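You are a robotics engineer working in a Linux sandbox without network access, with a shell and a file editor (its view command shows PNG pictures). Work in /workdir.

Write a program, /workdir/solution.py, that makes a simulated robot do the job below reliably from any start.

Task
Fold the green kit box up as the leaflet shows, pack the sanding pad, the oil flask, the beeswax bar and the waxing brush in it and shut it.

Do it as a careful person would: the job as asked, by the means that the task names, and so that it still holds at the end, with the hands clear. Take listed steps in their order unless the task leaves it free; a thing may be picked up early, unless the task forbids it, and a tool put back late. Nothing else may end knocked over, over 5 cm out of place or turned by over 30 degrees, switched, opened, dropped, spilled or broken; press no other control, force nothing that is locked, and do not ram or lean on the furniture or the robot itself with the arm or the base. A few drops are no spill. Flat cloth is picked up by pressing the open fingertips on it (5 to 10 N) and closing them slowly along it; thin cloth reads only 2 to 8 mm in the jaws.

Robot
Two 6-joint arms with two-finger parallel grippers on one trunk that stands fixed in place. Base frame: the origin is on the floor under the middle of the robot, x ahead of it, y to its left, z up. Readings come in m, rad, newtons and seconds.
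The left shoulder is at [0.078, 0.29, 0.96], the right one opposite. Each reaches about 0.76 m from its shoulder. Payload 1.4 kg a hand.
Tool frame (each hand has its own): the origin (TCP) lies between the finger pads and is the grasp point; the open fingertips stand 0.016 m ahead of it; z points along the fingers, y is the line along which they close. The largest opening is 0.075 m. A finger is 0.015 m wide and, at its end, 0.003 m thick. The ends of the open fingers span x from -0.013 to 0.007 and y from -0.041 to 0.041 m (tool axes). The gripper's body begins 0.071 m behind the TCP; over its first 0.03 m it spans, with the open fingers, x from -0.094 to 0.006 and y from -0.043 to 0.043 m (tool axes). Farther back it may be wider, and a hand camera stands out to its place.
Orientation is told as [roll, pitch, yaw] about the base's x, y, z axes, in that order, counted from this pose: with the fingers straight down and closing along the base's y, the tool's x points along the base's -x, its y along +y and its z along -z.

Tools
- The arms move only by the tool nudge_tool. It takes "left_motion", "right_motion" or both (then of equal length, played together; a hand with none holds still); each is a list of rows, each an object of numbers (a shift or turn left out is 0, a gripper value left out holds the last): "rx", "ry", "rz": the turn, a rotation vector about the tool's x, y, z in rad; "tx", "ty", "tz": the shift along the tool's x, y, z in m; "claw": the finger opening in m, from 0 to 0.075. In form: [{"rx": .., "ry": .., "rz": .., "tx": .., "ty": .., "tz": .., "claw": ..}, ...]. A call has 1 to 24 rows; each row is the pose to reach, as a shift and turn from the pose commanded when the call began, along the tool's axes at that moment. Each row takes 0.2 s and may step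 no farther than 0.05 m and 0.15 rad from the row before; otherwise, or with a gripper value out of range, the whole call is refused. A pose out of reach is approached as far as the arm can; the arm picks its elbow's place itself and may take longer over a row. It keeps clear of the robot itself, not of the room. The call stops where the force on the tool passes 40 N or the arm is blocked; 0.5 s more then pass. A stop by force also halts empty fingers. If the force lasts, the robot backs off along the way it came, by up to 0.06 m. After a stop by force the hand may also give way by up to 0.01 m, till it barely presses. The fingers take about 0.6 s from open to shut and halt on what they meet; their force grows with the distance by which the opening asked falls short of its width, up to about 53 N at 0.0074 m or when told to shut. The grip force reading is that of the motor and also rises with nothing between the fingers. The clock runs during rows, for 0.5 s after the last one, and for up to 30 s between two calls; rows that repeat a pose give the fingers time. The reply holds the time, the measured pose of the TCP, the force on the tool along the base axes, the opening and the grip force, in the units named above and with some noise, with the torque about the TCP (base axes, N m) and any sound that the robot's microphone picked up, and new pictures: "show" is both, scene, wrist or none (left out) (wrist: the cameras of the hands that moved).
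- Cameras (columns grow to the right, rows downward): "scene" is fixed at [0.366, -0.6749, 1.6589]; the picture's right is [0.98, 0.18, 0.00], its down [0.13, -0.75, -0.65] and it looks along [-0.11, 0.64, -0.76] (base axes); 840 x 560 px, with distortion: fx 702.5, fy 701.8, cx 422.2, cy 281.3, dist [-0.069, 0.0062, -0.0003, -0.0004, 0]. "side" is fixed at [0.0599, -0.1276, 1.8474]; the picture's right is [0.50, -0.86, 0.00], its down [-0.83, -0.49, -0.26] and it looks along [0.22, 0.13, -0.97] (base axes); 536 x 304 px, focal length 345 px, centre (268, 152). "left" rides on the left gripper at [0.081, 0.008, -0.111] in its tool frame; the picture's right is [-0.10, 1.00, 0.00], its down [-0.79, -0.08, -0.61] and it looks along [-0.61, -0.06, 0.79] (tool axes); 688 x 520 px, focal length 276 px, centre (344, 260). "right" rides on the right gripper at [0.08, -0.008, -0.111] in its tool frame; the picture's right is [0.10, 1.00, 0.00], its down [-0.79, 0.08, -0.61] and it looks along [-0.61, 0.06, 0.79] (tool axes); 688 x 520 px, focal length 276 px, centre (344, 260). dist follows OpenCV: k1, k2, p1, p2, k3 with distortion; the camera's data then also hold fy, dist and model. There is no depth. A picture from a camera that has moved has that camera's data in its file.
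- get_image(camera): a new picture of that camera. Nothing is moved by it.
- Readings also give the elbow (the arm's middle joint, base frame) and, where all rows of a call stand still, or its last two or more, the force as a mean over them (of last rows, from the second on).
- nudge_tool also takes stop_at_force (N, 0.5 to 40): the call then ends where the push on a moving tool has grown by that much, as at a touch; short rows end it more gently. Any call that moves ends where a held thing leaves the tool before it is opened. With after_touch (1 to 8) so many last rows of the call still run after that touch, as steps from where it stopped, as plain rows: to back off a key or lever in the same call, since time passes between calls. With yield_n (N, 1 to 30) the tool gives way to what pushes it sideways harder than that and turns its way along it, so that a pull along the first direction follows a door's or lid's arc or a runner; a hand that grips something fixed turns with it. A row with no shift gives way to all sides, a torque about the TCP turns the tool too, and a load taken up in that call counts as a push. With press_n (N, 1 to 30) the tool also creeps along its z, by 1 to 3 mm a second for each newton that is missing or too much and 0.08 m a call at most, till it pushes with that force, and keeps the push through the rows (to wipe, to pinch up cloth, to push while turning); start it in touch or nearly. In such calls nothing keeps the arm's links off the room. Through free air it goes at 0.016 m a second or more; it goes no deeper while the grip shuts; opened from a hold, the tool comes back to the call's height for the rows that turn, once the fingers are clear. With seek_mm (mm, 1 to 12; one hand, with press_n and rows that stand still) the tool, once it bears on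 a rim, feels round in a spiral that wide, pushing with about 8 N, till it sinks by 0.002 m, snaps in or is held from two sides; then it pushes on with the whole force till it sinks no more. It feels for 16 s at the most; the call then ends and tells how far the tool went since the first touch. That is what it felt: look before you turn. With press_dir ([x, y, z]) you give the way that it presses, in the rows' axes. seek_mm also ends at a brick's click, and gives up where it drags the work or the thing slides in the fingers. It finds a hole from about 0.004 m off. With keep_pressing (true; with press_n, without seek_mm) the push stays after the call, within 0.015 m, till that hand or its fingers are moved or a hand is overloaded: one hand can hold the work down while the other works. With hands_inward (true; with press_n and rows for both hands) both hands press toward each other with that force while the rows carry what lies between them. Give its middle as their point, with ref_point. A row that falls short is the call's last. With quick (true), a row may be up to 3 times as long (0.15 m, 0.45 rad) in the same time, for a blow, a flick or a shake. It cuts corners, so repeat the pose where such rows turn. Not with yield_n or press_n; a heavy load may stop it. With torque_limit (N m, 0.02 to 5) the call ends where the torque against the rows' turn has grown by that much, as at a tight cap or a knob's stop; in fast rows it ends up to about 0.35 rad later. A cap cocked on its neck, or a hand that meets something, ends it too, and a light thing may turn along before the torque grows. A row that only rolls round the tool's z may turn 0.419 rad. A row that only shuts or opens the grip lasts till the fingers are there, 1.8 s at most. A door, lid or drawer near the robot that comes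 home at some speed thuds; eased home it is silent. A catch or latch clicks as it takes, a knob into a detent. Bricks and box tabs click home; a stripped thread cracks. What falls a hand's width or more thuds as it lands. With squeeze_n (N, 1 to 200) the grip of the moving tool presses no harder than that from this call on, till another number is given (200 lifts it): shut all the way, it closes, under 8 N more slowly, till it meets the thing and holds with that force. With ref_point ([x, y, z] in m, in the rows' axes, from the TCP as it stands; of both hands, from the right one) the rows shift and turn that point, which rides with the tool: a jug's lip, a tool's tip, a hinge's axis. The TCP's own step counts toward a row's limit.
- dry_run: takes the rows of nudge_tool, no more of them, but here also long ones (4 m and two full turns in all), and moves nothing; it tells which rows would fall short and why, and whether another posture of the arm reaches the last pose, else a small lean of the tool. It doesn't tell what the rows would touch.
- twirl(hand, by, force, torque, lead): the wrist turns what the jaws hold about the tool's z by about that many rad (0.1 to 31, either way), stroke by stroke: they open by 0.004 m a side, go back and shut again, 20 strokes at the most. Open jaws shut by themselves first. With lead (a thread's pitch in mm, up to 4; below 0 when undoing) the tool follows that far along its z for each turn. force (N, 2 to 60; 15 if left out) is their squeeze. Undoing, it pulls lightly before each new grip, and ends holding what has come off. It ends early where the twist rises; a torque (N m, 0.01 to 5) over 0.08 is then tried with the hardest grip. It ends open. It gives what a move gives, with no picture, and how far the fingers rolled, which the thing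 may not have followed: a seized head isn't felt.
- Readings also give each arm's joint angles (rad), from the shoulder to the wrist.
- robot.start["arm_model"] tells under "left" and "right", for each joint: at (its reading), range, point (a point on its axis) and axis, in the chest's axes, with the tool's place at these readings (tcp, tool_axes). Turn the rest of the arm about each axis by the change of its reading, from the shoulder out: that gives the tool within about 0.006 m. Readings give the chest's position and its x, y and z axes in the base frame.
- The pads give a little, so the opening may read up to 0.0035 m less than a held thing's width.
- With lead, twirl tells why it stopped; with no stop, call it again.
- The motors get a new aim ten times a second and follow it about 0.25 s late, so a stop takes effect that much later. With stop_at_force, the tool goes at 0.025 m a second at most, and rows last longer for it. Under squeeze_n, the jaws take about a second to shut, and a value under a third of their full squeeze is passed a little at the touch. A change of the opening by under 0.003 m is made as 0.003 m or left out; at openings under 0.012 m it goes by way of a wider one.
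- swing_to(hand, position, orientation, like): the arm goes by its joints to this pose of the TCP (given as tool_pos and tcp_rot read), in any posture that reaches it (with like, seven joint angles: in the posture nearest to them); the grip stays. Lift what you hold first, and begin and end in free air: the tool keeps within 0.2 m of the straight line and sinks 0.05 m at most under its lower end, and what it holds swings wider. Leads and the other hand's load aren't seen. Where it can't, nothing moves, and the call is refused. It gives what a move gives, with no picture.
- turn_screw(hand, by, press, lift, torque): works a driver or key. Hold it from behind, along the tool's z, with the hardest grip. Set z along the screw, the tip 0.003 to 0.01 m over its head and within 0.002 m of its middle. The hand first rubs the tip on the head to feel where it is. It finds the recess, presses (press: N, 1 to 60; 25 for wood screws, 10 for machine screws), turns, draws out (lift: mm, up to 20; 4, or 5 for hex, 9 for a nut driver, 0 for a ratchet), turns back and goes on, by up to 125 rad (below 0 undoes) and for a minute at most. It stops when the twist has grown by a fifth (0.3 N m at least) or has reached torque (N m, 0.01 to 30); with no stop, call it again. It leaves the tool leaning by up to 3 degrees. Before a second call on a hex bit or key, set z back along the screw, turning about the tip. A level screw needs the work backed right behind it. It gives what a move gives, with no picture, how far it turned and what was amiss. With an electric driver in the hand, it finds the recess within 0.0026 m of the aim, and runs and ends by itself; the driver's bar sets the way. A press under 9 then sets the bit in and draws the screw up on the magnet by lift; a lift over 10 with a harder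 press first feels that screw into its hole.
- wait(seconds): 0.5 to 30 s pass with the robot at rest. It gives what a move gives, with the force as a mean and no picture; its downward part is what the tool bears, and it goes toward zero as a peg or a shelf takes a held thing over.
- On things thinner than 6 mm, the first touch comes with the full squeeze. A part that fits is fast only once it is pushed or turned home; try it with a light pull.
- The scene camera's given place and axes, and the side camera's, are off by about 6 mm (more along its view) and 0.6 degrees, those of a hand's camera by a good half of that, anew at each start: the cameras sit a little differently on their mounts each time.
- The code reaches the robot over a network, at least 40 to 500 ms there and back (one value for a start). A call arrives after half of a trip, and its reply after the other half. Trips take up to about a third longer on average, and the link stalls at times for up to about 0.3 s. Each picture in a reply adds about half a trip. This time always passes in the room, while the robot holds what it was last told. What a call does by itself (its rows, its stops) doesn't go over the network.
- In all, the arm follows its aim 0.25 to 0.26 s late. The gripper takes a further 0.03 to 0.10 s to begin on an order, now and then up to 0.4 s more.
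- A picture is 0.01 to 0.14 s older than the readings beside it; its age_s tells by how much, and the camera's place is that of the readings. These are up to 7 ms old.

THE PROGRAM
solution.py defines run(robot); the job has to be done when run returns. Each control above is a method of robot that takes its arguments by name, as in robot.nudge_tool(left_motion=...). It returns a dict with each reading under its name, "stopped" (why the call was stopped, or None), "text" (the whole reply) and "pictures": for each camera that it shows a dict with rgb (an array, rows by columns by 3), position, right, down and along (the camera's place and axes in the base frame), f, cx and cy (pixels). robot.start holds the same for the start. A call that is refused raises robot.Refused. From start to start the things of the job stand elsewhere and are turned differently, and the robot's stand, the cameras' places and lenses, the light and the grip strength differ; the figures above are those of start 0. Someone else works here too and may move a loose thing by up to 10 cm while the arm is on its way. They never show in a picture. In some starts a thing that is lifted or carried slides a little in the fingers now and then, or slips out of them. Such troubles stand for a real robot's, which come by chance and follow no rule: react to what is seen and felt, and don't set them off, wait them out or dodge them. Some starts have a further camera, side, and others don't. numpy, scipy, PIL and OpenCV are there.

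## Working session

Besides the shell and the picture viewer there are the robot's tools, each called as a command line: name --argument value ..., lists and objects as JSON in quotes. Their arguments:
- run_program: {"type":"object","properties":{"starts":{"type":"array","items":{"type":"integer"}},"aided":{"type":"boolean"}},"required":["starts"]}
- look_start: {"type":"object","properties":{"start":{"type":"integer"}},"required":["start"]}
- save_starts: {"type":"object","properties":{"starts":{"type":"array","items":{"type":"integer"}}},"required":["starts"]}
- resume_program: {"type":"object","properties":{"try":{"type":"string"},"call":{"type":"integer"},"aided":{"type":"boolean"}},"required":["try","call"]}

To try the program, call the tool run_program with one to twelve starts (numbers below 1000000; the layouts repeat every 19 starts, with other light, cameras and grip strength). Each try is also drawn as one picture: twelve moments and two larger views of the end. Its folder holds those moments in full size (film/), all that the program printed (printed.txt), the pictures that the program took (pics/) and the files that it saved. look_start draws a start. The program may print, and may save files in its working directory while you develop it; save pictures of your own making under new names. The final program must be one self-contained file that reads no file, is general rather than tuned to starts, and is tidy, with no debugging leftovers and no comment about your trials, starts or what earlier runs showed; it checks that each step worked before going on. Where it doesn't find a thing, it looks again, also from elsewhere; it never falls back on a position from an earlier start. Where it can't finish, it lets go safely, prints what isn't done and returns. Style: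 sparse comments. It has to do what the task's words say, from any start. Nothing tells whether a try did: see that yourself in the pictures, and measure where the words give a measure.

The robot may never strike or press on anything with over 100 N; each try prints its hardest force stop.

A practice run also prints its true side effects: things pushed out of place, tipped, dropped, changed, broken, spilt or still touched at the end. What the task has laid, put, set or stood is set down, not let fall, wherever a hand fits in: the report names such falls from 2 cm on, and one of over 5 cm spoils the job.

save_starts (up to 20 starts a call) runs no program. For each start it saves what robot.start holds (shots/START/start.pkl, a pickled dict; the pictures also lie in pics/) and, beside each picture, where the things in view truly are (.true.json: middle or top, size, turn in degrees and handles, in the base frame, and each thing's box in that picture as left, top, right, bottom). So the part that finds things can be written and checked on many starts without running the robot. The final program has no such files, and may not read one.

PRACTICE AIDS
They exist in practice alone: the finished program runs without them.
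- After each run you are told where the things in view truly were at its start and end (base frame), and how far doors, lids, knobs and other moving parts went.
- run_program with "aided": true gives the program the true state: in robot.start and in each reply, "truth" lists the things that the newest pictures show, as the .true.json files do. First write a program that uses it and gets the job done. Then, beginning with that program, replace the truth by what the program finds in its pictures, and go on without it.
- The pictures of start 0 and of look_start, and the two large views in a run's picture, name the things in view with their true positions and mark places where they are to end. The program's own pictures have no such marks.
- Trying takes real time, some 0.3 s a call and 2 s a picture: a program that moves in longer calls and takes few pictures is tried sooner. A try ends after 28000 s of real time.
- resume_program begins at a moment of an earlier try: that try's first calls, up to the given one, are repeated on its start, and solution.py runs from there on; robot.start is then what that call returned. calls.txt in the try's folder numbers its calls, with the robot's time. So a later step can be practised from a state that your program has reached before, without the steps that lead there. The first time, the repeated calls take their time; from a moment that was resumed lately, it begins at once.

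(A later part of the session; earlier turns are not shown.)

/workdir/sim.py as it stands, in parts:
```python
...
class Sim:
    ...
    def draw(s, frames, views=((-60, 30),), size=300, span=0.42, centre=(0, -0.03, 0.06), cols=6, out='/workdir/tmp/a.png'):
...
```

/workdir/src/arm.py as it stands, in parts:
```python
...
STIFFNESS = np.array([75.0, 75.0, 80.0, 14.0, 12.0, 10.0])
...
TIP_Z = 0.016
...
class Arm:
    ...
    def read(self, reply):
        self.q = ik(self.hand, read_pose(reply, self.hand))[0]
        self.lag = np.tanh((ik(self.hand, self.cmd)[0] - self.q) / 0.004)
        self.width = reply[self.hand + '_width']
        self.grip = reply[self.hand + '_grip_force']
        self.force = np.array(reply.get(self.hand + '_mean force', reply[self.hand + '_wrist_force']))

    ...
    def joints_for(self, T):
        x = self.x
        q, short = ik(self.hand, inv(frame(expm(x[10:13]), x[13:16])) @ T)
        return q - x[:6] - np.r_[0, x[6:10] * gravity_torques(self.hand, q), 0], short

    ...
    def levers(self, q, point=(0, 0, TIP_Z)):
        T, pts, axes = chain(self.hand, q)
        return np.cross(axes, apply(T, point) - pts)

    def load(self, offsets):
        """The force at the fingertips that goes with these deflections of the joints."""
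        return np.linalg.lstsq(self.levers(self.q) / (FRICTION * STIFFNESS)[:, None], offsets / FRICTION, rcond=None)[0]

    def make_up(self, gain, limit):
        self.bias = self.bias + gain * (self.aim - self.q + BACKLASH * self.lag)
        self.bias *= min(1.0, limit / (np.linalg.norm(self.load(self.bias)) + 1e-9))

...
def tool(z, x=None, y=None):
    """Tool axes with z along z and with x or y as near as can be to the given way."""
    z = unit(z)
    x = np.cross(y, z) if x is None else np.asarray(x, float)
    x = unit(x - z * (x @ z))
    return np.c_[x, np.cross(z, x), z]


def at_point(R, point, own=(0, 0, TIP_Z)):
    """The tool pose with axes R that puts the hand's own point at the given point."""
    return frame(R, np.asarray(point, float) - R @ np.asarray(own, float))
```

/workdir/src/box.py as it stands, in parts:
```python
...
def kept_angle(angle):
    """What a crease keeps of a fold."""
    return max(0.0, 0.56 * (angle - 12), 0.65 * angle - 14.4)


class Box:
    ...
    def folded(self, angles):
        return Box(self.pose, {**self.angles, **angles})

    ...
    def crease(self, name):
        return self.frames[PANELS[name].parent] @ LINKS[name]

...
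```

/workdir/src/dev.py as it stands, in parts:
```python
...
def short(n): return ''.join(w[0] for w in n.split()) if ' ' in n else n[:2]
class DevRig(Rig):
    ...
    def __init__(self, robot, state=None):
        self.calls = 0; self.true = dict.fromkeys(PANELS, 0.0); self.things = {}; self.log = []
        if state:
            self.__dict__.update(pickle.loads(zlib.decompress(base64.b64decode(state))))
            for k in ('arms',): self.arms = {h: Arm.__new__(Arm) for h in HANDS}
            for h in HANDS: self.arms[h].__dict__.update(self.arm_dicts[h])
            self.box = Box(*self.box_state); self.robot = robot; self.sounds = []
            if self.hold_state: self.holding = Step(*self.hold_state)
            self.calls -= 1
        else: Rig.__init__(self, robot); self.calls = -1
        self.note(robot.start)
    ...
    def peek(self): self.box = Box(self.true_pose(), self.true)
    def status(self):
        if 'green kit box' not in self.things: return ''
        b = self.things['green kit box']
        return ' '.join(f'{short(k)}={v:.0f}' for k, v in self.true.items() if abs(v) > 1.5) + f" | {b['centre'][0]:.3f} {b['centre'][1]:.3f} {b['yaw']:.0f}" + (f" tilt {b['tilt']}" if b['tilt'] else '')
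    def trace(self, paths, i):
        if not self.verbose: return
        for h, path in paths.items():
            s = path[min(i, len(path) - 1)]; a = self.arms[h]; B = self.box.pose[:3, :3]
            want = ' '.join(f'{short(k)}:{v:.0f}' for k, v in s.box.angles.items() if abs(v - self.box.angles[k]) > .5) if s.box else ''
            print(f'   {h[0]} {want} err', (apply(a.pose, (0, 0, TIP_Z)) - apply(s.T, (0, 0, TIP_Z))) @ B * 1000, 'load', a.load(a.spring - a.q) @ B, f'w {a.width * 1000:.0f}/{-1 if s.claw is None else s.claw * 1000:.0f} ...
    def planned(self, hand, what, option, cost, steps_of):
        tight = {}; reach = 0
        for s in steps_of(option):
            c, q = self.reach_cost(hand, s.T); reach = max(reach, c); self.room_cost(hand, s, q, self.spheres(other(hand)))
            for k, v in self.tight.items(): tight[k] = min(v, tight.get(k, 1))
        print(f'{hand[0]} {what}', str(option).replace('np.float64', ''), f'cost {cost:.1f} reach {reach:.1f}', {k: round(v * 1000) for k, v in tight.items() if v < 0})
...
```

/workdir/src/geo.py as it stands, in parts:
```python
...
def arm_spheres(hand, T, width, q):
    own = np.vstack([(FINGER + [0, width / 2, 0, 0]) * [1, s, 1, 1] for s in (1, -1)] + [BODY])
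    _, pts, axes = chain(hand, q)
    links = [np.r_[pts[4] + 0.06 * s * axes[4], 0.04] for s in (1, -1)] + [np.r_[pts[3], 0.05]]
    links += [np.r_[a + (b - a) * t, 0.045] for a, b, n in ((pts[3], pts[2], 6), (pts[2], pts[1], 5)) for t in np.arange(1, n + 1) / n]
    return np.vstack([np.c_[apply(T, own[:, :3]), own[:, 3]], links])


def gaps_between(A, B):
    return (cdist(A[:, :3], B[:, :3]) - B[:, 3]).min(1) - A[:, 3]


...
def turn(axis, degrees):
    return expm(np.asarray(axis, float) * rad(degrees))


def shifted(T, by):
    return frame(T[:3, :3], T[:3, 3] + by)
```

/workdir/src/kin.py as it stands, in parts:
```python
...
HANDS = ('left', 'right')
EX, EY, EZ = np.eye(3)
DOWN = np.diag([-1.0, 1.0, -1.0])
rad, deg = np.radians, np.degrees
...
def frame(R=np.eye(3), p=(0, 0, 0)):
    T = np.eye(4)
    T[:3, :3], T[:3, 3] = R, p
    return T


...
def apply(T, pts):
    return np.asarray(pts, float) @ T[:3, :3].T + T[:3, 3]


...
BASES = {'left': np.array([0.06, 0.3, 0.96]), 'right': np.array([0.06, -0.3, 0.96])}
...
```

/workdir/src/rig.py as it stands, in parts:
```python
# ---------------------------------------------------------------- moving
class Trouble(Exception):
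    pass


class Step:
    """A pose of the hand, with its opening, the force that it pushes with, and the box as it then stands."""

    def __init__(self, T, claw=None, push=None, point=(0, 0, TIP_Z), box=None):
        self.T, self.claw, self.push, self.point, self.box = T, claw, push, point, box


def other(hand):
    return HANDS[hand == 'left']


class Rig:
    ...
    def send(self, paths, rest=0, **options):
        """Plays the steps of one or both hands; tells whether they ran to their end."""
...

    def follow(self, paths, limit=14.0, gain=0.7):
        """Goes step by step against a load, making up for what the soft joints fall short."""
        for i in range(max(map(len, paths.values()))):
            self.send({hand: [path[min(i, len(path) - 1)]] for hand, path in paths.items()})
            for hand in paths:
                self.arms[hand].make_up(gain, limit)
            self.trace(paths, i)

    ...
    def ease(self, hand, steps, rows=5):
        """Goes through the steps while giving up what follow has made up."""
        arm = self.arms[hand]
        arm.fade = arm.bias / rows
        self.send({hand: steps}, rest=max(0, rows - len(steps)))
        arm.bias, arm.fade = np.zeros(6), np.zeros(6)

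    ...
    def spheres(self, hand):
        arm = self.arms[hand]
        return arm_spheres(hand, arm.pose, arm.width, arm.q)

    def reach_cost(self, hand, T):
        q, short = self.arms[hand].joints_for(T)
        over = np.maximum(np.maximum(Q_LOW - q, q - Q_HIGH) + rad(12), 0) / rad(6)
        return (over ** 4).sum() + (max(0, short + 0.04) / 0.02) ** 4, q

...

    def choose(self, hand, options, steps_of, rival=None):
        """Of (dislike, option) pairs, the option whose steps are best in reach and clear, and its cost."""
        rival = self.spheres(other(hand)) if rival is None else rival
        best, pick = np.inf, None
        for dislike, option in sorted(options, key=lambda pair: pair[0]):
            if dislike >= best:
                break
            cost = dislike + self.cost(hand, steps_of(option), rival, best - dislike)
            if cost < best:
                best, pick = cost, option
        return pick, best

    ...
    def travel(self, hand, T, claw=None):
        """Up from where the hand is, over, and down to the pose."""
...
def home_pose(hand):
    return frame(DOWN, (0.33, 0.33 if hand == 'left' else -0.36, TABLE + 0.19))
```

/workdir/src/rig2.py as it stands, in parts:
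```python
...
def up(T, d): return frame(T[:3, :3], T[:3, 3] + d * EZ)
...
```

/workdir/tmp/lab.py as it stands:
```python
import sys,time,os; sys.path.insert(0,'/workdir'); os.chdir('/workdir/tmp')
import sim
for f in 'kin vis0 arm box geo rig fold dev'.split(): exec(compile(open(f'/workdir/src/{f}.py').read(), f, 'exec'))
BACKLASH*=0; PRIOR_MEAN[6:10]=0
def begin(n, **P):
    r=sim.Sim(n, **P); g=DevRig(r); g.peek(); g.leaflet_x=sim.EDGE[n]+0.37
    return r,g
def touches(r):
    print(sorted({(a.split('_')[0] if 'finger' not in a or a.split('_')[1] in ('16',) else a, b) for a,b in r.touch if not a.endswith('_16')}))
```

```bash
cd /workdir && python3 - <<'EOF'
s=open('src/rig.py').read()
s=s.replace('''    """A pose of the hand, with its opening, the force that it pushes with, and the box as it then stands."""

    def __init__(self, T, claw=None, push=None, point=(0, 0, TIP_Z), box=None):
        self.T, self.claw, self.push, self.point, self.box = T, claw, push, point, box
''','''    """A pose of the hand, with its opening, the force that it pushes with, and the box as it then stands.

    Where the work can give way in one direction only, that is its normal, and load is the force expected along it.
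    """

    def __init__(self, T, claw=None, push=None, point=(0, 0, TIP_Z), box=None, normal=None, load=0.0, slant=None):
        self.T, self.claw, self.push, self.point, self.box = T, claw, push, point, box
        self.normal, self.load, self.slant = normal, load, slant
''')
a=s.index("    def follow("); b=s.index("    def trace(")
s=s[:a]+'''    def follow(self, hand, steps, limit=14.0, gain=0.7):
        """Goes step by step against a load, making up for what the soft joints fall short."""
        arm = self.arms[hand]
        free, extra = arm.bias, 0.0
        for step in steps:
            if step.normal is not None:
                force = np.clip(0.7 * step.load + extra, 0, limit)
                arm.bias = free + arm.levers(arm.q) @ (force * step.slant) / STIFFNESS
            self.send({hand: [step]})
            if step.normal is None:
                arm.make_up(gain, limit)
            else:
                behind = (tip_of(step.T) - tip_of(arm.pose)) @ step.normal
                extra = force - 0.7 * step.load + gain * behind / ((arm.levers(arm.q) @ step.normal) ** 2 / STIFFNESS).sum()
            self.trace(hand, step)

'''+s[b:].replace("def trace(self, paths, i)","def trace(self, hand, step)")
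s=s.replace("def other(hand):","def tip_of(T):\n    return apply(T, (0, 0, TIP_Z))\n\n\ndef other(hand):")
s=s.replace('''        rival = self.spheres(other(hand)) if rival is None else rival
        best, pick = np.inf, None''','''        best, pick = ceiling, None''').replace("def choose(self, hand, options, steps_of, rival=None):","def choose(self, hand, options, steps_of, rival=None, ceiling=HOPELESS):")
s=s.replace("class Trouble(","HOPELESS = 60\n\n\nclass Trouble(")
s=s.replace("    def reach_cost(",'''    def swept(self, hand, steps):
        arm = self.arms[hand]
        return np.vstack([arm_spheres(hand, s.T, arm.width if s.claw is None else s.claw, arm.joints_for(s.T)[0]) for s in steps])

    def reach_cost(''')
s=s.replace("(max(0, short + 0.04) / 0.02) ** 4","(max(0, short + 0.04) / 0.018) ** 4")
s=s.replace("        self.sounds = []\n","        self.sounds = []\n        self.holder = self.holding = None\n")
open('src/rig.py','w').write(s)

s=open('src/dev.py').read()
s=s.replace('''    def trace(self, paths, i):
        if not self.verbose: return
        for h, path in paths.items():
            s = path[min(i, len(path) - 1)]; a''','''    def trace(self, h, s):
        if self.verbose:
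            a''').replace("            if self.hold_state: self.holding = Step(*self.hold_state)","            self.holding = self.hold_state and Step(*self.hold_state)")
open('src/dev.py','w').write(s)
EOF
cat > src/fold.py <<'EOF'


# ---------------------------------------------------------------- folding
CREASE = 2.3  # N m per radian and metre of crease


def hand_axes(F, tilt, lean, roll, skew=0):
    """Pointing at a panel that lies flat in F, tilted over its crease and leaning along it; at roll 0 the jaws close across it."""
    return F[:3, :3] @ turn(EY, -tilt) @ turn(EZ, skew) @ turn(EX, -lean) @ turn(EZ, roll) @ tool(-EZ, x=EY)


def finger_points(claw, side):
    sides = (1, -1) if side == 0 else (side,)
    return np.vstack([(EDGES + [0, claw / 2, 0]) * [1, s, 1] for s in sides])


def against(box, name, R, along, overlap, side=0, back=0.0, flank=True):
    """The pose in which a finger of the shut hand (side 0: both) touches a panel's outer face, its tip that far from the free edge.

    With flank, a panel that has not come upright yet is met by the finger's flank on its edge.
    """
    F, panel = box.frames[name], PANELS[name]
    out, normal = F[:3, 0], F[:3, 2]
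    edge = apply(F, (panel.length, along, -CARD / 2))
    if flank and normal[2] > 0:
        tip, away = edge - EZ * min(overlap, edge[2] - TABLE - 0.003), np.cross(F[:3, 1], EZ)
    else:
        tip, away = edge - overlap * out, -normal
    T = at_point(R, tip, (0.002, 0, TIP_Z))
    p = (apply(T, finger_points(0, side)) - edge) @ F[:3, :3]
    depth = p[:, 2] / -(away @ normal)
    reach = p[:, 0] + depth * (away @ out)
    on = (reach < 0.001) & (p[:, 1] + along > panel.low[1]) & (p[:, 1] + along < panel.high[1])
    return shifted(T, away * (back + (depth[on].max() if on.any() else depth[np.argmin(reach)])))


def pushing(box, name, T, load):
    """A step that pushes a panel on, slanting toward its crease while it lies low so that its edge stays on the finger."""
    F = box.frames[name]
    return Step(T, 0.0, box=box, normal=F[:3, 2], load=load, slant=F[:3, 2] - F[:3, 0] * np.interp(F[2, 2], (0.2, 0.9), (0.1, 1.0)))


def hold_steps(box, option, force=26.0):
    name, spot, heading, lean, roll = option
    R = turn(EZ, heading) @ turn(EY, lean) @ turn(EZ, roll) @ DOWN
    own = (0.007 if R[2, 0] < 0 else -0.003, 0, TIP_Z)
    return [Step(at_point(R, apply(box.frames[name], (*spot, CARD / 2)), own), 0.0, -force * EZ, own)]


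def hold_options(hand, box, holds):
    options = []
    for rank, (name, spot) in enumerate(holds):
        way = BASES[hand] - apply(box.frames[name], (*spot, 0))
        home = deg(np.arctan2(way[1], way[0]))
        options += [(0.4 * rank + (swing / 60) ** 2 + ((lean - 38) / 16) ** 2 + (roll % 180 != 0) * 0.3, (name, spot, round(home + swing), lean, roll))
                    for swing, lean, roll in product(range(-80, 81, 20), (15, 28, 38, 46), range(0, 360, 45))]
    return options


def take_hold(rig, hand, step):
    rig.travel(hand, shifted(step.T, 0.012 * EZ), 0.0)
    rig.send({hand: [Step(step.T, 0.0, step.push * part, step.point) for part in (0, 0.2, 0.5, 0.8, 1)]}, rest=1)
    rig.holder, rig.holding = hand, step


def let_go(rig):
    if rig.holder:
        hand, step = rig.holder, rig.holding
        rig.holder = None
        rig.send({hand: [Step(step.T, 0.0, step.push * part, step.point) for part in (0.6, 0.3, 0)] + [Step(shifted(step.T, z * EZ)) for z in (0.01, 0.03)]})


def assign(rig, what, options, steps_of, holds):
    """Chooses which hand does a job and how, and has the other one hold the box down."""
    box, plans = rig.box, []
    if rig.holder and rig.held in holds:
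        hand = other(rig.holder)
        option, cost = rig.choose(hand, options, steps_of, rig.spheres(rig.holder))
        plans.append((cost - 3, hand, option, None))
    for hand in HANDS:
        ceiling = min([HOPELESS] + [plan[0] for plan in plans])
        option, cost = rig.choose(hand, options, steps_of, None, ceiling)
        if option is None:
            continue
        helper = other(hand)
        hold, _ = rig.choose(helper, hold_options(helper, box, holds), lambda o: hold_steps(box, o), rig.swept(hand, steps_of(option)), 400)
        if hold is None:
            continue
        steps = hold_steps(box, hold)
        option, cost = rig.choose(hand, options, steps_of, rig.swept(helper, steps))
        plans.append((cost + rig.cost(helper, steps, None) + 0.4 * holds.index(hold[:2]), hand, option, hold))
    cost, hand, option, hold = min(plans, key=lambda plan: plan[0], default=(0, None, None, None))
    if option is None:
        raise Trouble(f'no way to {what}')
    if hold:
        let_go(rig)
        step, = hold_steps(box, hold)
        if gaps_between(rig.spheres(hand), rig.swept(other(hand), [step])).min() < 0.08:
            rig.travel(hand, home_pose(hand))
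        take_hold(rig, other(hand), step)
        rig.held = hold[:2]
    rig.planned(hand, what, (option, hold), cost, lambda _: steps_of(option))
    return hand, option


def peel(rig, names, places, holds, down=20.0, squeeze=16.0):
    """Lifts a flat panel's edge: one fingertip pins the card inside the crease, the other pinches the edge up."""
    box = rig.box
    H = box.crease(names[0])
    length = sum(PANELS[name].length for name in names)
    rest = sum(box.angles[name] for name in names)

    def grip(option, angle, inside=0.012, pin=None):
        along, lean, roll, skew, _ = option
        span = np.array([inside + length * np.cos(rad(angle)) + 0.005 * (angle == 0), length * np.sin(rad(angle))])
        R = hand_axes(H, deg(np.arctan2(span[1], span[0])) - 3, lean, roll, skew)
        width = min(OPEN, np.linalg.norm(span) / np.cos(rad(skew)))
        own = np.array([0.007 if R[2, 0] < -0.02 else -0.003, np.sign(-R[:, 1] @ H[:3, 0]) * width / 2, TIP_Z])
        pin = apply(H, (-inside, along, CARD / 2)) if pin is None else pin
        return Step(at_point(R, pin, own), width, -down * EZ, own, box.folded({name: (rest + angle) / len(names) for name in names}))

    options = [(i * 0.2 + (lean / 25) ** 2 + (skew / 7) ** 2 + ((50 - top) / 8) ** 2, (along, lean, roll, skew, top))
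               for (i, along), lean, roll, skew, top in product(enumerate(places), (0, 15, -15, 28, -28, 38, -38), (0, 180), (0, 10, -10, 18, -18), (50, 43, 36, 29))]
    hand, option = assign(rig, 'lift the ' + names[-1], options, lambda o: [grip(o, angle) for angle in (0, o[-1])], holds)
    arm, start, top = rig.arms[hand], grip(option, 0), option[-1]
    middle = start.point * [1, 0.6, 1]
    rig.travel(hand, shifted(start.T, (0.012 + length * np.sin(rad(rest))) * EZ), start.claw)
    rig.follow(hand, [Step(shifted(start.T, 0.006 * EZ))] * 2, limit=3)
    rig.send({hand: [Step(start.T, None, start.push * part, middle) for part in (0, 0.4, 1)]}, rest=1)
    rig.send({hand: [Step(start.T, 0.0, start.push, middle)]}, rest=5, squeeze_n=squeeze)
    pin = apply(arm.pose, start.point * [1, arm.width / start.claw, 1])
    pin[2] = TABLE + CARD
    inside = max(0.0, arm.width * np.cos(rad(option[3])) - length + 0.001)
    steps = [grip(option, angle, inside, pin) for angle in np.linspace(0, top, top // 3)[1:]]
    for step in steps:
        step.claw = None
    for part in np.array_split(steps, rig.parts):
        rig.send({hand: list(part)})
        rig.trace(hand, part[-1])
    lifted = arm.width > length - 0.008
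    last = steps[-1]
    rig.send({hand: [Step(last.T, OPEN, last.push, last.point)]}, rest=2, squeeze_n=200)
    rig.ease(hand, [Step(last.T, None, last.push * 0.4, last.point), Step(last.T), Step(shifted(last.T, 0.015 * EZ))])
    rig.box = box.folded({name: kept_angle((rest + top - 4) / len(names)) for name in names})
    return lifted


def overhang(R, F):
    """How far the shut fingers' flank that faces the crease hangs over."""
    p = finger_points(0, 0) @ R.T
    low, high = p[p[:, 2] < p[:, 2].min() + 0.005], p[p[:, 2] < p[:, 2].min() + 0.025]
    return deg(np.arctan2((low @ F[:3, 0]).min() - (high @ F[:3, 0]).min(), 0.02))


def fold_over(rig, name, top, places, holds):
    """Pushes a raised panel over with the shut fingers, then lets it spring back to what it keeps."""
    box, panel = rig.box, PANELS[name]
    H, rest = box.crease(name), box.angles[name]
    deep = 0.38 * panel.length
    first = min(deep, panel.length * np.sin(rad(rest)) - 0.003)

    def push(option, angle, back=0.0):
        along, tilt, lean, roll = option
        now = box.folded({name: angle})
        overlap = np.interp(angle, (55, 90), (first, deep))
        T = against(now, name, hand_axes(H, tilt, lean, roll), along, overlap, back=back)
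        moment = CREASE * (panel.high[1] - panel.low[1]) * rad(angle - max(rest, kept_angle(angle)))
        return pushing(now, name, T, moment / (panel.length - overlap * (angle > 85)))

    hang = {pose: overhang(hand_axes(H, *pose), H) for pose in product((-25, -15, -5, 5, 15, 25), (0, 15, -15, 30, -30, 42, -42), range(0, 360, 45))}
    options = [(i * 0.2 + (max(0, h + 5) / 12) ** 2 + (pose[0] / 30) ** 2 + (pose[1] / 30) ** 2 + (pose[2] % 90 != 0) * 0.3, (along, *pose))
               for i, along in enumerate(places) for pose, h in hang.items() if h < 45]
    hand, option = assign(rig, 'fold the ' + name, options, lambda o: [push(o, rest, 0.008), push(o, 80), push(o, top)], holds)
    start = push(option, rest, 0.006).T
    rig.travel(hand, shifted(start, 0.004 * EZ), 0.0)
    rig.follow(hand, [Step(start)] * 2, limit=3)
    angles = np.linspace(rest, top, int((top - rest) / 9) + 2)
    rig.follow(hand, [push(option, angle, -0.002 * (angle < 45)) for angle in angles] + [push(option, top)])
    kept = kept_angle(top)
    rig.ease(hand, [push(option, angle) for angle in np.linspace(top, kept - 10, 12)] + [push(option, kept - 10, 0.006)], rows=8)
    rig.box = box.folded({name: kept})


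def fold_ear(rig, name, holds, top=157):
    """One finger sweeps the ear in, the other backs the side wall, and the jaws close the fold."""
    box = rig.box
    H, rest = box.crease(name), box.angles[name]
    wall = box.frames[PANELS[name].parent]
    upward = np.sign(H[2, 1])

    def push(option, angle, back=0.0):
        tilts, lean, roll = option
        tilt = np.interp(angle, (20, 110), tilts)
        z = -(wall[:3, 0] * np.cos(rad(tilt)) + wall[:3, 2] * np.sin(rad(tilt)))
        R = tool(z, y=wall[:3, 2]) @ turn(EY, lean) @ turn(EZ, roll)
        side = 1 if roll == 0 else -1
        now = box.folded({name: angle})
        T = against(now, name, R, -0.004 * upward, np.interp(angle, (90, 150), (0.02, 0.028)), side, back, flank=False)
        behind = (apply(T, finger_points(0, -side)[::4]) - wall[:3, 3]) @ wall[:3, :3]
        claw = np.clip(behind[behind[:, 0] < 0.053, 2].max() + CARD / 2 + np.interp(angle, (90, 130), (0.006, 0)), 0, OPEN) if angle > 15 else 0.0
        return Step(T @ frame(p=(0, -side * claw / 2, 0)), claw, box=now)

    options = [((first / 25) ** 2 + (last / 8) ** 2 + (lean / 25) ** 2, ((first, last), lean, roll))
               for first, last, lean, roll in product((0, 15, 30), (0, 8, 16), (0, 12, -12, 24, -24, 34, -34), (0, 180))]
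    hand, option = assign(rig, 'fold the ' + name, options, lambda o: [push(o, rest, 0.012), push(o, 50), push(o, 100), push(o, top)], holds)
    rig.travel(hand, push(option, rest, 0.012).T, 0.0)
    angles = np.linspace(rest, top, int((top - rest) / 15) + 2)
    rig.follow(hand, [push(option, angle) for angle in angles] + [push(option, top)], limit=6)
    kept = kept_angle(top)
    rig.ease(hand, [push(option, angle) for angle in np.linspace(top, kept - 8, 10)])
    rig.box = box.folded({name: kept})


FRONT = ('front wall', 'wall top', 'inner wall')


def roll_front(rig, holds):
    """Pushes the front wall up by its inner wall, rolls that over the ears and pinches its tabs home."""
    box = rig.box
    H = box.crease('front wall')
    rest = sum(box.angles[name] for name in FRONT)
    first = min(0.022, apply(box.frames['inner wall'], (0.052, 0, -CARD / 2))[2] - TABLE - 0.003)

    def state(total):
        wall = np.interp(total, (rest, rest + 30, 160), (box.angles['front wall'], 24, 90))
        return box.folded({'front wall': wall, 'wall top': (total - wall) / 2, 'inner wall': (total - wall) / 2})

    def push(option, total, back=0.0):
        along, tilt, lean, roll = option
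        now = state(total)
        R = hand_axes(H, np.interp(total, (60, 150, 195, 255), (tilt, -15, -22, 0)), lean, roll)
        side = np.sign(-R[:, 1] @ H[:3, 0])
        if total < 150:
            T = against(now, 'inner wall', R, along, np.interp(total, (55, 90), (first, 0.022)), back=back)
            return pushing(now, 'inner wall', T, np.interp(total, (rest, 45, 90), (0, 1.4, 2.4))) if total < 80 else Step(T, 0.0, box=now)
        T = against(now, 'inner wall', R, along, np.interp(total, (150, 270), (0.022, 0.014)), side, back, flank=False)
        behind = (apply(T, finger_points(0, -side)[::4]) - H[:3, 3]) @ H[:3, :3]
        needed = (CARD / 2 - behind[behind[:, 2] < max(0.055, behind[:, 2].min() + 0.002), 0].min()) / abs(R[:, 1] @ H[:3, 0])
        claw = np.clip(needed + np.interp(total, (170, 205), (0.012, 0)), 0, OPEN)
        return Step(T @ frame(p=(0, -side * claw / 2, 0)), claw, box=now)

    options = [((along / 0.02) ** 2 + ((tilt + 15) / 12) ** 2 + (lean / 18) ** 2, (along, tilt, lean, roll))
               for along, tilt, lean, roll in product((0, 0.015, -0.015), (-15, -5, 5, 15), (0, 12, -12, 24, -24), (0, 180))]
    hand, option = assign(rig, 'fold the front wall', options, lambda o: [push(o, rest, 0.008)] + [push(o, total) for total in (100, 149, 185, 220, 270)], holds)
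    start = push(option, rest, 0.006).T
    rig.travel(hand, shifted(start, 0.004 * EZ), 0.0)
    rig.follow(hand, [Step(start)] * 2, limit=3)
    rig.follow(hand, [push(option, total, -0.002 * (total < 45)) for total in np.linspace(rest, 260, 26)])
    home = push(option, 270)
    rig.send({hand: [Step(home.T, 0.0)]}, rest=4, squeeze_n=40)
    rig.trace(hand, home)
    rig.ease(hand, [Step(home.T, 0.03)])
    rig.box = state(270).folded({name: 90 for name in PANELS if 'side' in name or 'front ear' in name})
EOF
cat > tmp/s2.py <<'EOF'
exec(open('/workdir/tmp/lab.py').read())
r,g=begin(15); t=time.time(); g.parts=2
g.travel('left', home_pose('left'))
BASE=[('base',s) for s in ((0,-0.03),(0,0.03),(0,-0.05),(0,0.05),(0,0))]
r.film=100
for name in ('right side','left side'):
    print(peel(g,[name],[0,0.03,-0.03,0.055,-0.055],BASE), g.status())
    g.peek()
    fold_over(g,name,148,[0,0.03,-0.03,0.05,-0.05],BASE); print(g.status())
print(time.time()-t,r.d.time); touches(r)
r.draw(r.frames[::len(r.frames)//24+1],views=((90,15),),span=.4,centre=(0,0,.1),size=250); r.frames=[]
pickle.dump((r,g),open('st_sides.pkl','wb'))
EOF
python3 tmp/s2.py
```

```text
l lift the right side ((0, 0, 0, 0, 43), ('base', (0, -0.03), -98, 46, 90)) cost 1.1 reach 0.0 {'arm': -6}
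   l  err [-0.2  0.1 -0.2] load [-0.  -0.   0.1] w 70/-1 g 0  | 0.437 0.067 166
   l  err [-0.2  0.1 -0.2] load [-0.  -0.   0.2] w 70/-1 g 0  | 0.437 0.067 166
   l rs:23 err [-2.3 -0.3 -0.7] load [ -1.5   0.1 -18.1] w 52/-1 g 16 rs=22 | 0.437 0.067 166
   l rs:43 err [-3.  -0.3 -1.1] load [ -0.9   0.1 -18.3] w 51/-1 g 16 rs=40 | 0.437 0.067 166
True rs=14 | 0.437 0.067 166
l fold the right side ((0, -5, 0, 0), None) cost -2.4 reach 0.1 {}
   l  err [-0.1  0.1 -0. ] load [-0. -0.  0.] w -2/-1 g 45 rs=14 | 0.437 0.067 166
   l  err [-0.1  0.1 -0. ] load [-0.  -0.   0.1] w -2/-1 g 45 rs=14 | 0.437 0.067 166
   l  err [-5.1  0.3 -1.3] load [0.6 0.1 0.7] w -2/0 g 45 rs=15 | 0.437 0.067 166
   l rs:23 err [-3.1  0.4 -0.5] load [ 2.1 -0.1  0.6] w -2/0 g 45 rs=24 | 0.437 0.067 166
   l rs:32 err [-1.9  0.4 -0.1] load [ 3.2 -0.1  0.6] w -2/0 g 45 rs=34 | 0.437 0.067 166
   l rs:41 err [1.  0.3 0.1] load [ 3.4 -0.1  1. ] w -2/0 g 45 rs=43 | 0.437 0.067 166
   l rs:50 err [ 2.5  0.4 -0.6] load [3.  0.2 1.9] w -2/0 g 45 rs=51 | 0.437 0.067 166
   l rs:59 err [-0.4  0.4 -1. ] load [3.4 0.1 1.7] w -2/0 g 45 rs=58 | 0.437 0.067 166
   l rs:68 err [-3.3  0.4  0.1] load [ 4.4 -0.2  0. ] w -2/0 g 45 rs=63 | 0.437 0.067 166
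   l rs:77 err [-2.5  0.4  3.6] load [ 5.5 -0.9 -2.6] w -2/0 g 45 rs=72 | 0.437 0.067 166
   l rs:86 err [8.4 0.3 7.6] load [ 6.6 -1.1 -3.9] w -2/0 g 45 rs=93 | 0.437 0.067 166
   l rs:95 err [7.2 0.2 7.8] load [ 6.5 -1.2 -4.9] w -2/0 g 46 rs=102 | 0.437 0.067 166
   l rs:103 err [6.3 0.2 7.1] load [ 6.  -1.1 -5.2] w -2/0 g 45 rs=108 | 0.437 0.067 166
   l rs:112 err [5.4 0.2 6.8] load [ 5.6 -1.  -5.9] w -2/0 g 45 rs=114 | 0.437 0.067 166
   l rs:121 err [5.  0.2 6.6] load [ 5.2 -1.  -6.6] w -2/0 g 45 rs=121 | 0.437 0.067 166
   l rs:130 err [4.7 0.1 6.6] load [ 4.8 -1.  -7.4] w -2/0 g 45 rs=128 | 0.437 0.067 166
   l rs:139 err [4.3 0.1 7.1] load [ 4.6 -1.1 -8.8] w -2/0 g 45 rs=135 | 0.437 0.067 166
   l rs:148 err [3.6 0.1 8.3] load [  4.6  -1.3 -11.3] w -2/0 g 45 rs=140 rfe=-3 rbe=-3 | 0.437 0.067 166
   l rs:148 err [ 4.5 -0.   7. ] load [  5.2  -1.  -12.5] w -2/0 g 45 rs=142 rfe=-4 rbe=-5 | 0.437 0.067 166
rs=78 | 0.437 0.067 166
r lift the left side ((-0.03, -38, 180, 0, 50), ('base', (0, 0.03), 152, 38, 225)) cost 3.1 reach 0.0 {}
   r  err [-2.6  1.9 -0.5] load [ 0.1 -0.6  0.7] w 70/-1 g 0 rs=78 | 0.437 0.067 166
   r  err [-0.6  0.2 -0.5] load [ 0.1 -0.5  0.6] w 70/-1 g 0 rs=78 | 0.437 0.067 166
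   r ls:27 err [ 5.9  0.1 -0.9] load [  0.4  -0.6 -18.1] w 51/-1 g 16 ls=25 rs=78 | 0.439 0.066 166
   r ls:50 err [ 8.7 -0.7 -0.5] load [ -6.1  -5.4 -12.4] w 47/-1 g 16 ls=45 rs=78 | 0.440 0.066 166
True ls=17 rs=78 | 0.439 0.066 166
r fold the left side ((-0.05, 5, -42, 90), None) cost 0.6 reach 0.1 {}
   r  err [-0.1 -2.2 -1.7] load [-0.1  0.4 -0.3] w -2/-1 g 45 ls=17 rs=78 | 0.439 0.066 166
   r  err [-0.  -2.2 -1.7] load [-0.1  0.7 -0.5] w -2/-1 g 45 ls=17 rs=78 | 0.439 0.066 166
   r  err [2.9 2.7 4.3] load [-0.3  0.3 -0.3] w -2/0 g 45 ls=17 rs=78 | 0.439 0.066 166
   r ls:26 err [2.9 2.7 3.2] load [-0.7  0.1 -0.2] w -2/0 g 45 ls=24 rs=78 | 0.439 0.066 166
   r ls:34 err [2.7 2.7 3.6] load [-1.1  0.3 -0.3] w -2/0 g 45 ls=33 rs=78 | 0.439 0.066 166
   r ls:43 err [2.4 2.6 2.5] load [-1.7  0.2 -0.1] w -2/0 g 45 ls=41 rs=78 | 0.439 0.066 166
   r ls:52 err [2.8 2.6 0.9] load [-2.1 -0.2  0.3] w -2/0 g 45 ls=46 rs=78 | 0.439 0.066 166
   r ls:61 err [5.  2.5 1.7] load [-3.  -0.3  0.1] w -2/0 g 45 ls=53 rs=78 | 0.439 0.066 166
   r ls:69 err [6.1 2.6 4.2] load [-3.6  0.1 -0.5] w -2/0 g 45 ls=61 rs=78 | 0.439 0.066 166
   r ls:78 err [6.7 2.6 7.1] load [-4.1  0.7 -1.1] w -2/0 g 45 ls=69 rs=78 | 0.439 0.066 166
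   r ls:87 err [-0.4  2.7 11.3] load [-5.3  2.3 -3.2] w -2/0 g 45 ls=86 rs=78 | 0.439 0.066 166
   r ls:96 err [-0.4  2.8 11.6] load [-5.5  2.5 -4.4] w -2/0 g 45 ls=94 rs=78 | 0.439 0.066 166
   r ls:104 err [ 1.4  2.9 11.3] load [-6.   2.2 -5.2] w -2/0 g 45 ls=99 rs=78 | 0.439 0.066 166
   r ls:113 err [-2.6  3.   9.8] load [-5.8  2.  -6.2] w -2/0 g 45 ls=111 rs=78 | 0.439 0.066 166
   r ls:122 err [-7.2  3.2  6.5] load [-5.1  1.6 -7. ] w -2/0 g 45 ls=125 rs=78 | 0.439 0.066 166
   r ls:131 err [-8.2  3.2  4.4] load [-4.3  1.4 -8. ] w -2/0 g 45 ls=134 rs=78 | 0.439 0.066 166
   r ls:139 err [-5.1  3.2  6.3] load [-3.6  1.7 -9.3] w -2/0 g 45 ls=136 rs=78 | 0.439 0.066 166
   r ls:148 err [-3.4  3.3  7.6] load [ -2.7   2.2 -11.2] w -2/0 g 45 ls=141 lfe=-4 lbe=-4 rs=78 | 0.439 0.066 166
   r ls:148 err [-3.3  3.3  7.5] load [ -2.9   2.1 -11.5] w -2/0 g 45 ls=141 lfe=-4 lbe=-4 rs=78 | 0.439 0.066 166
ls=77 rs=78 | 0.439 0.066 166
36.19816446304321 106.99999999993203
[]
```

```bash
cd /workdir && cat > tmp/s4.py <<'EOF'
exec(open('/workdir/tmp/lab.py').read())
r,g=pickle.load(open('st_sides.pkl','rb')); t=time.time(); r.touch={}
BASE=[('base',s) for s in ((0,-0.03),(0,0.03),(0,-0.05),(0,0.05),(0,0))]
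r.film=100
for name in ('right front ear','left front ear'):
    g.peek()
    fold_ear(g,name,BASE); print(g.status())
print(time.time()-t,r.d.time); touches(r)
r.draw(r.frames[::len(r.frames)//18+1],views=((90,50),),span=.3,centre=(0,0.05,.05),size=250); r.frames=[]
pickle.dump((r,g),open('st_ears.pkl','wb'))
EOF
python3 tmp/s4.py
```

```text
l fold the right front ear (((0, 0), 0, 0), ('base', (0, -0.03), -118, 46, 90)) cost 0.0 reach 0.0 {}
   l  err [0.  0.4 0.1] load [ 0.  -0.1 -0.2] w -2/0 g 45 ls=77 rs=78 | 0.439 0.066 166
   l rfe:14 err [-1.  -0.1 -0.2] load [ 0.3  0.  -0.5] w -2/0 g 45 ls=77 rs=80 rfe=2 | 0.439 0.066 166
   l rfe:29 err [-2.7 -1.8 -1.2] load [ 0.7  0.5 -0.5] w 10/10 g 0 ls=77 rs=84 rfe=6 | 0.439 0.066 166
   l rfe:43 err [-4.3 -1.3 -2. ] load [ 1.1  0.8 -0.4] w 18/18 g 0 ls=77 rs=89 rfe=11 | 0.439 0.066 166
   l rfe:57 err [-7.2  0.6 -3.5] load [1.6 0.6 0.5] w 27/27 g 0 ls=77 rs=93 rfe=18 | 0.439 0.066 166
   l rfe:71 err [-13.    6.7  -4.1] load [ 3.  -0.5  0.2] w 37/37 g 0 ls=77 rs=95 rfe=23 | 0.439 0.066 166
   l rfe:86 err [-17.7  14.9  -4.5] load [ 4.4 -3.   0.9] w 45/45 g 0 fw=-2 wt=2 ls=77 rs=100 rfe=23 | 0.439 0.066 166 tilt 1
   l rfe:100 err [-17.3  25.3  -4.5] load [ 4.9 -7.7  3.5] w 48/49 g 0 fw=-5 wt=4 bw=2 ls=77 rs=106 rfe=24 | 0.440 0.067 166 tilt 1
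   l rfe:114 err [-19.6  35.3  -2.5] load [  5.1 -12.3   3.6] w 47/48 g 0 fw=-5 wt=3 bw=2 ls=77 rs=106 rfe=24 | 0.440 0.066 166 tilt 1
   l rfe:128 err [-20.9  41.5   0.2] load [  4.4 -14.    1.9] w 42/43 g 0 fw=-4 wt=3 ls=77 rs=104 rfe=23 | 0.440 0.066 166 tilt 1
   l rfe:143 err [-20.5  45.4   2.3] load [  4. -15.   0.] w 35/35 g 0 fw=-2 wt=2 ls=77 rs=100 rfe=23 | 0.440 0.066 166 tilt 1
   l rfe:157 err [-16.6  51.8   3.9] load [  2.7 -16.9  -0.1] w 25/25 g 0 ls=77 rs=95 rfe=23 | 0.439 0.065 166
   l rfe:157 err [-16.9  51.5   3.9] load [  2.4 -16.8  -0.6] w 25/25 g 0 ls=77 rs=95 rfe=23 | 0.439 0.065 166
ls=77 rs=98 rfe=23 | 0.439 0.065 166
l fold the left front ear (((30, 16), 12, 0), None) cost 2.8 reach 0.2 {}
   l  err [1.2 0.4 1.7] load [-0.  -0.1 -0.3] w -2/0 g 45 ls=77 rs=78 rfe=7 | 0.439 0.065 166
   l lfe:14 err [ 1.7 -0.2  1.3] load [-0.2 -0.  -0.4] w -2/0 g 45 ls=79 lfe=5 rs=78 rfe=7 | 0.439 0.065 166
   l lfe:29 err [2.7 1.4 3.2] load [-0.2 -0.3 -1.1] w 23/23 g 0 ls=82 lfe=15 rs=78 rfe=7 | 0.439 0.065 166
   l lfe:43 err [ 1.9  3.9 -0.1] load [-0.5 -0.8 -0.6] w 37/37 g 0 ls=84 lfe=30 rs=78 rfe=7 | 0.439 0.066 166
   l lfe:57 err [-0.5  3.3 -1.7] load [-0.4 -1.2 -0.3] w 48/48 g 0 ls=83 lfe=50 rs=78 rfe=7 | 0.439 0.066 166
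   l lfe:71 err [-0.7  3.6 -1.6] load [-0.3 -1.6  0.2] w 55/55 g 0 ls=82 lfe=66 rs=78 rfe=7 | 0.439 0.066 166
   l lfe:86 err [-0.3  3.6 -1.4] load [-0.4 -2.   0.2] w 57/57 g 0 ls=81 lfe=81 rs=78 rfe=7 | 0.439 0.066 166
   l lfe:100 err [-0.6  2.9 -1.2] load [-0.3 -2.3 -0. ] w 55/55 g 0 ls=80 lfe=96 rs=78 rfe=7 | 0.439 0.066 166
   l lfe:114 err [-0.9  2.8 -1. ] load [-0.1 -2.7 -0.5] w 48/48 g 0 ls=79 lfe=111 rs=78 rfe=7 | 0.439 0.066 166
   l lfe:128 err [-2.   4.1 -0.8] load [ 0.3 -3.3 -0.8] w 41/41 g 0 ls=81 lfe=123 rs=78 rfe=7 | 0.439 0.066 166
   l lfe:143 err [-1.9  5.6  1.7] load [ 1.  -4.4 -2.1] w 33/33 g 0 ls=79 lfe=136 rs=78 rfe=7 | 0.439 0.065 166
   l lfe:157 err [0.3 4.6 3.7] load [ 1.3 -5.1 -3.2] w 25/25 g 1 ls=76 lfe=152 rs=78 rfe=7 | 0.439 0.065 166
   l lfe:157 err [-0.8 -1.1  0.5] load [ 1.3 -4.6 -2.4] w 26/25 g 1 ls=77 lfe=156 rs=78 rfe=7 | 0.439 0.065 166
ls=77 lfe=86 rs=78 rfe=7 | 0.439 0.065 166
16.551904439926147 162.00000000004542
[('left finger_-13', 'left front ear')]
```

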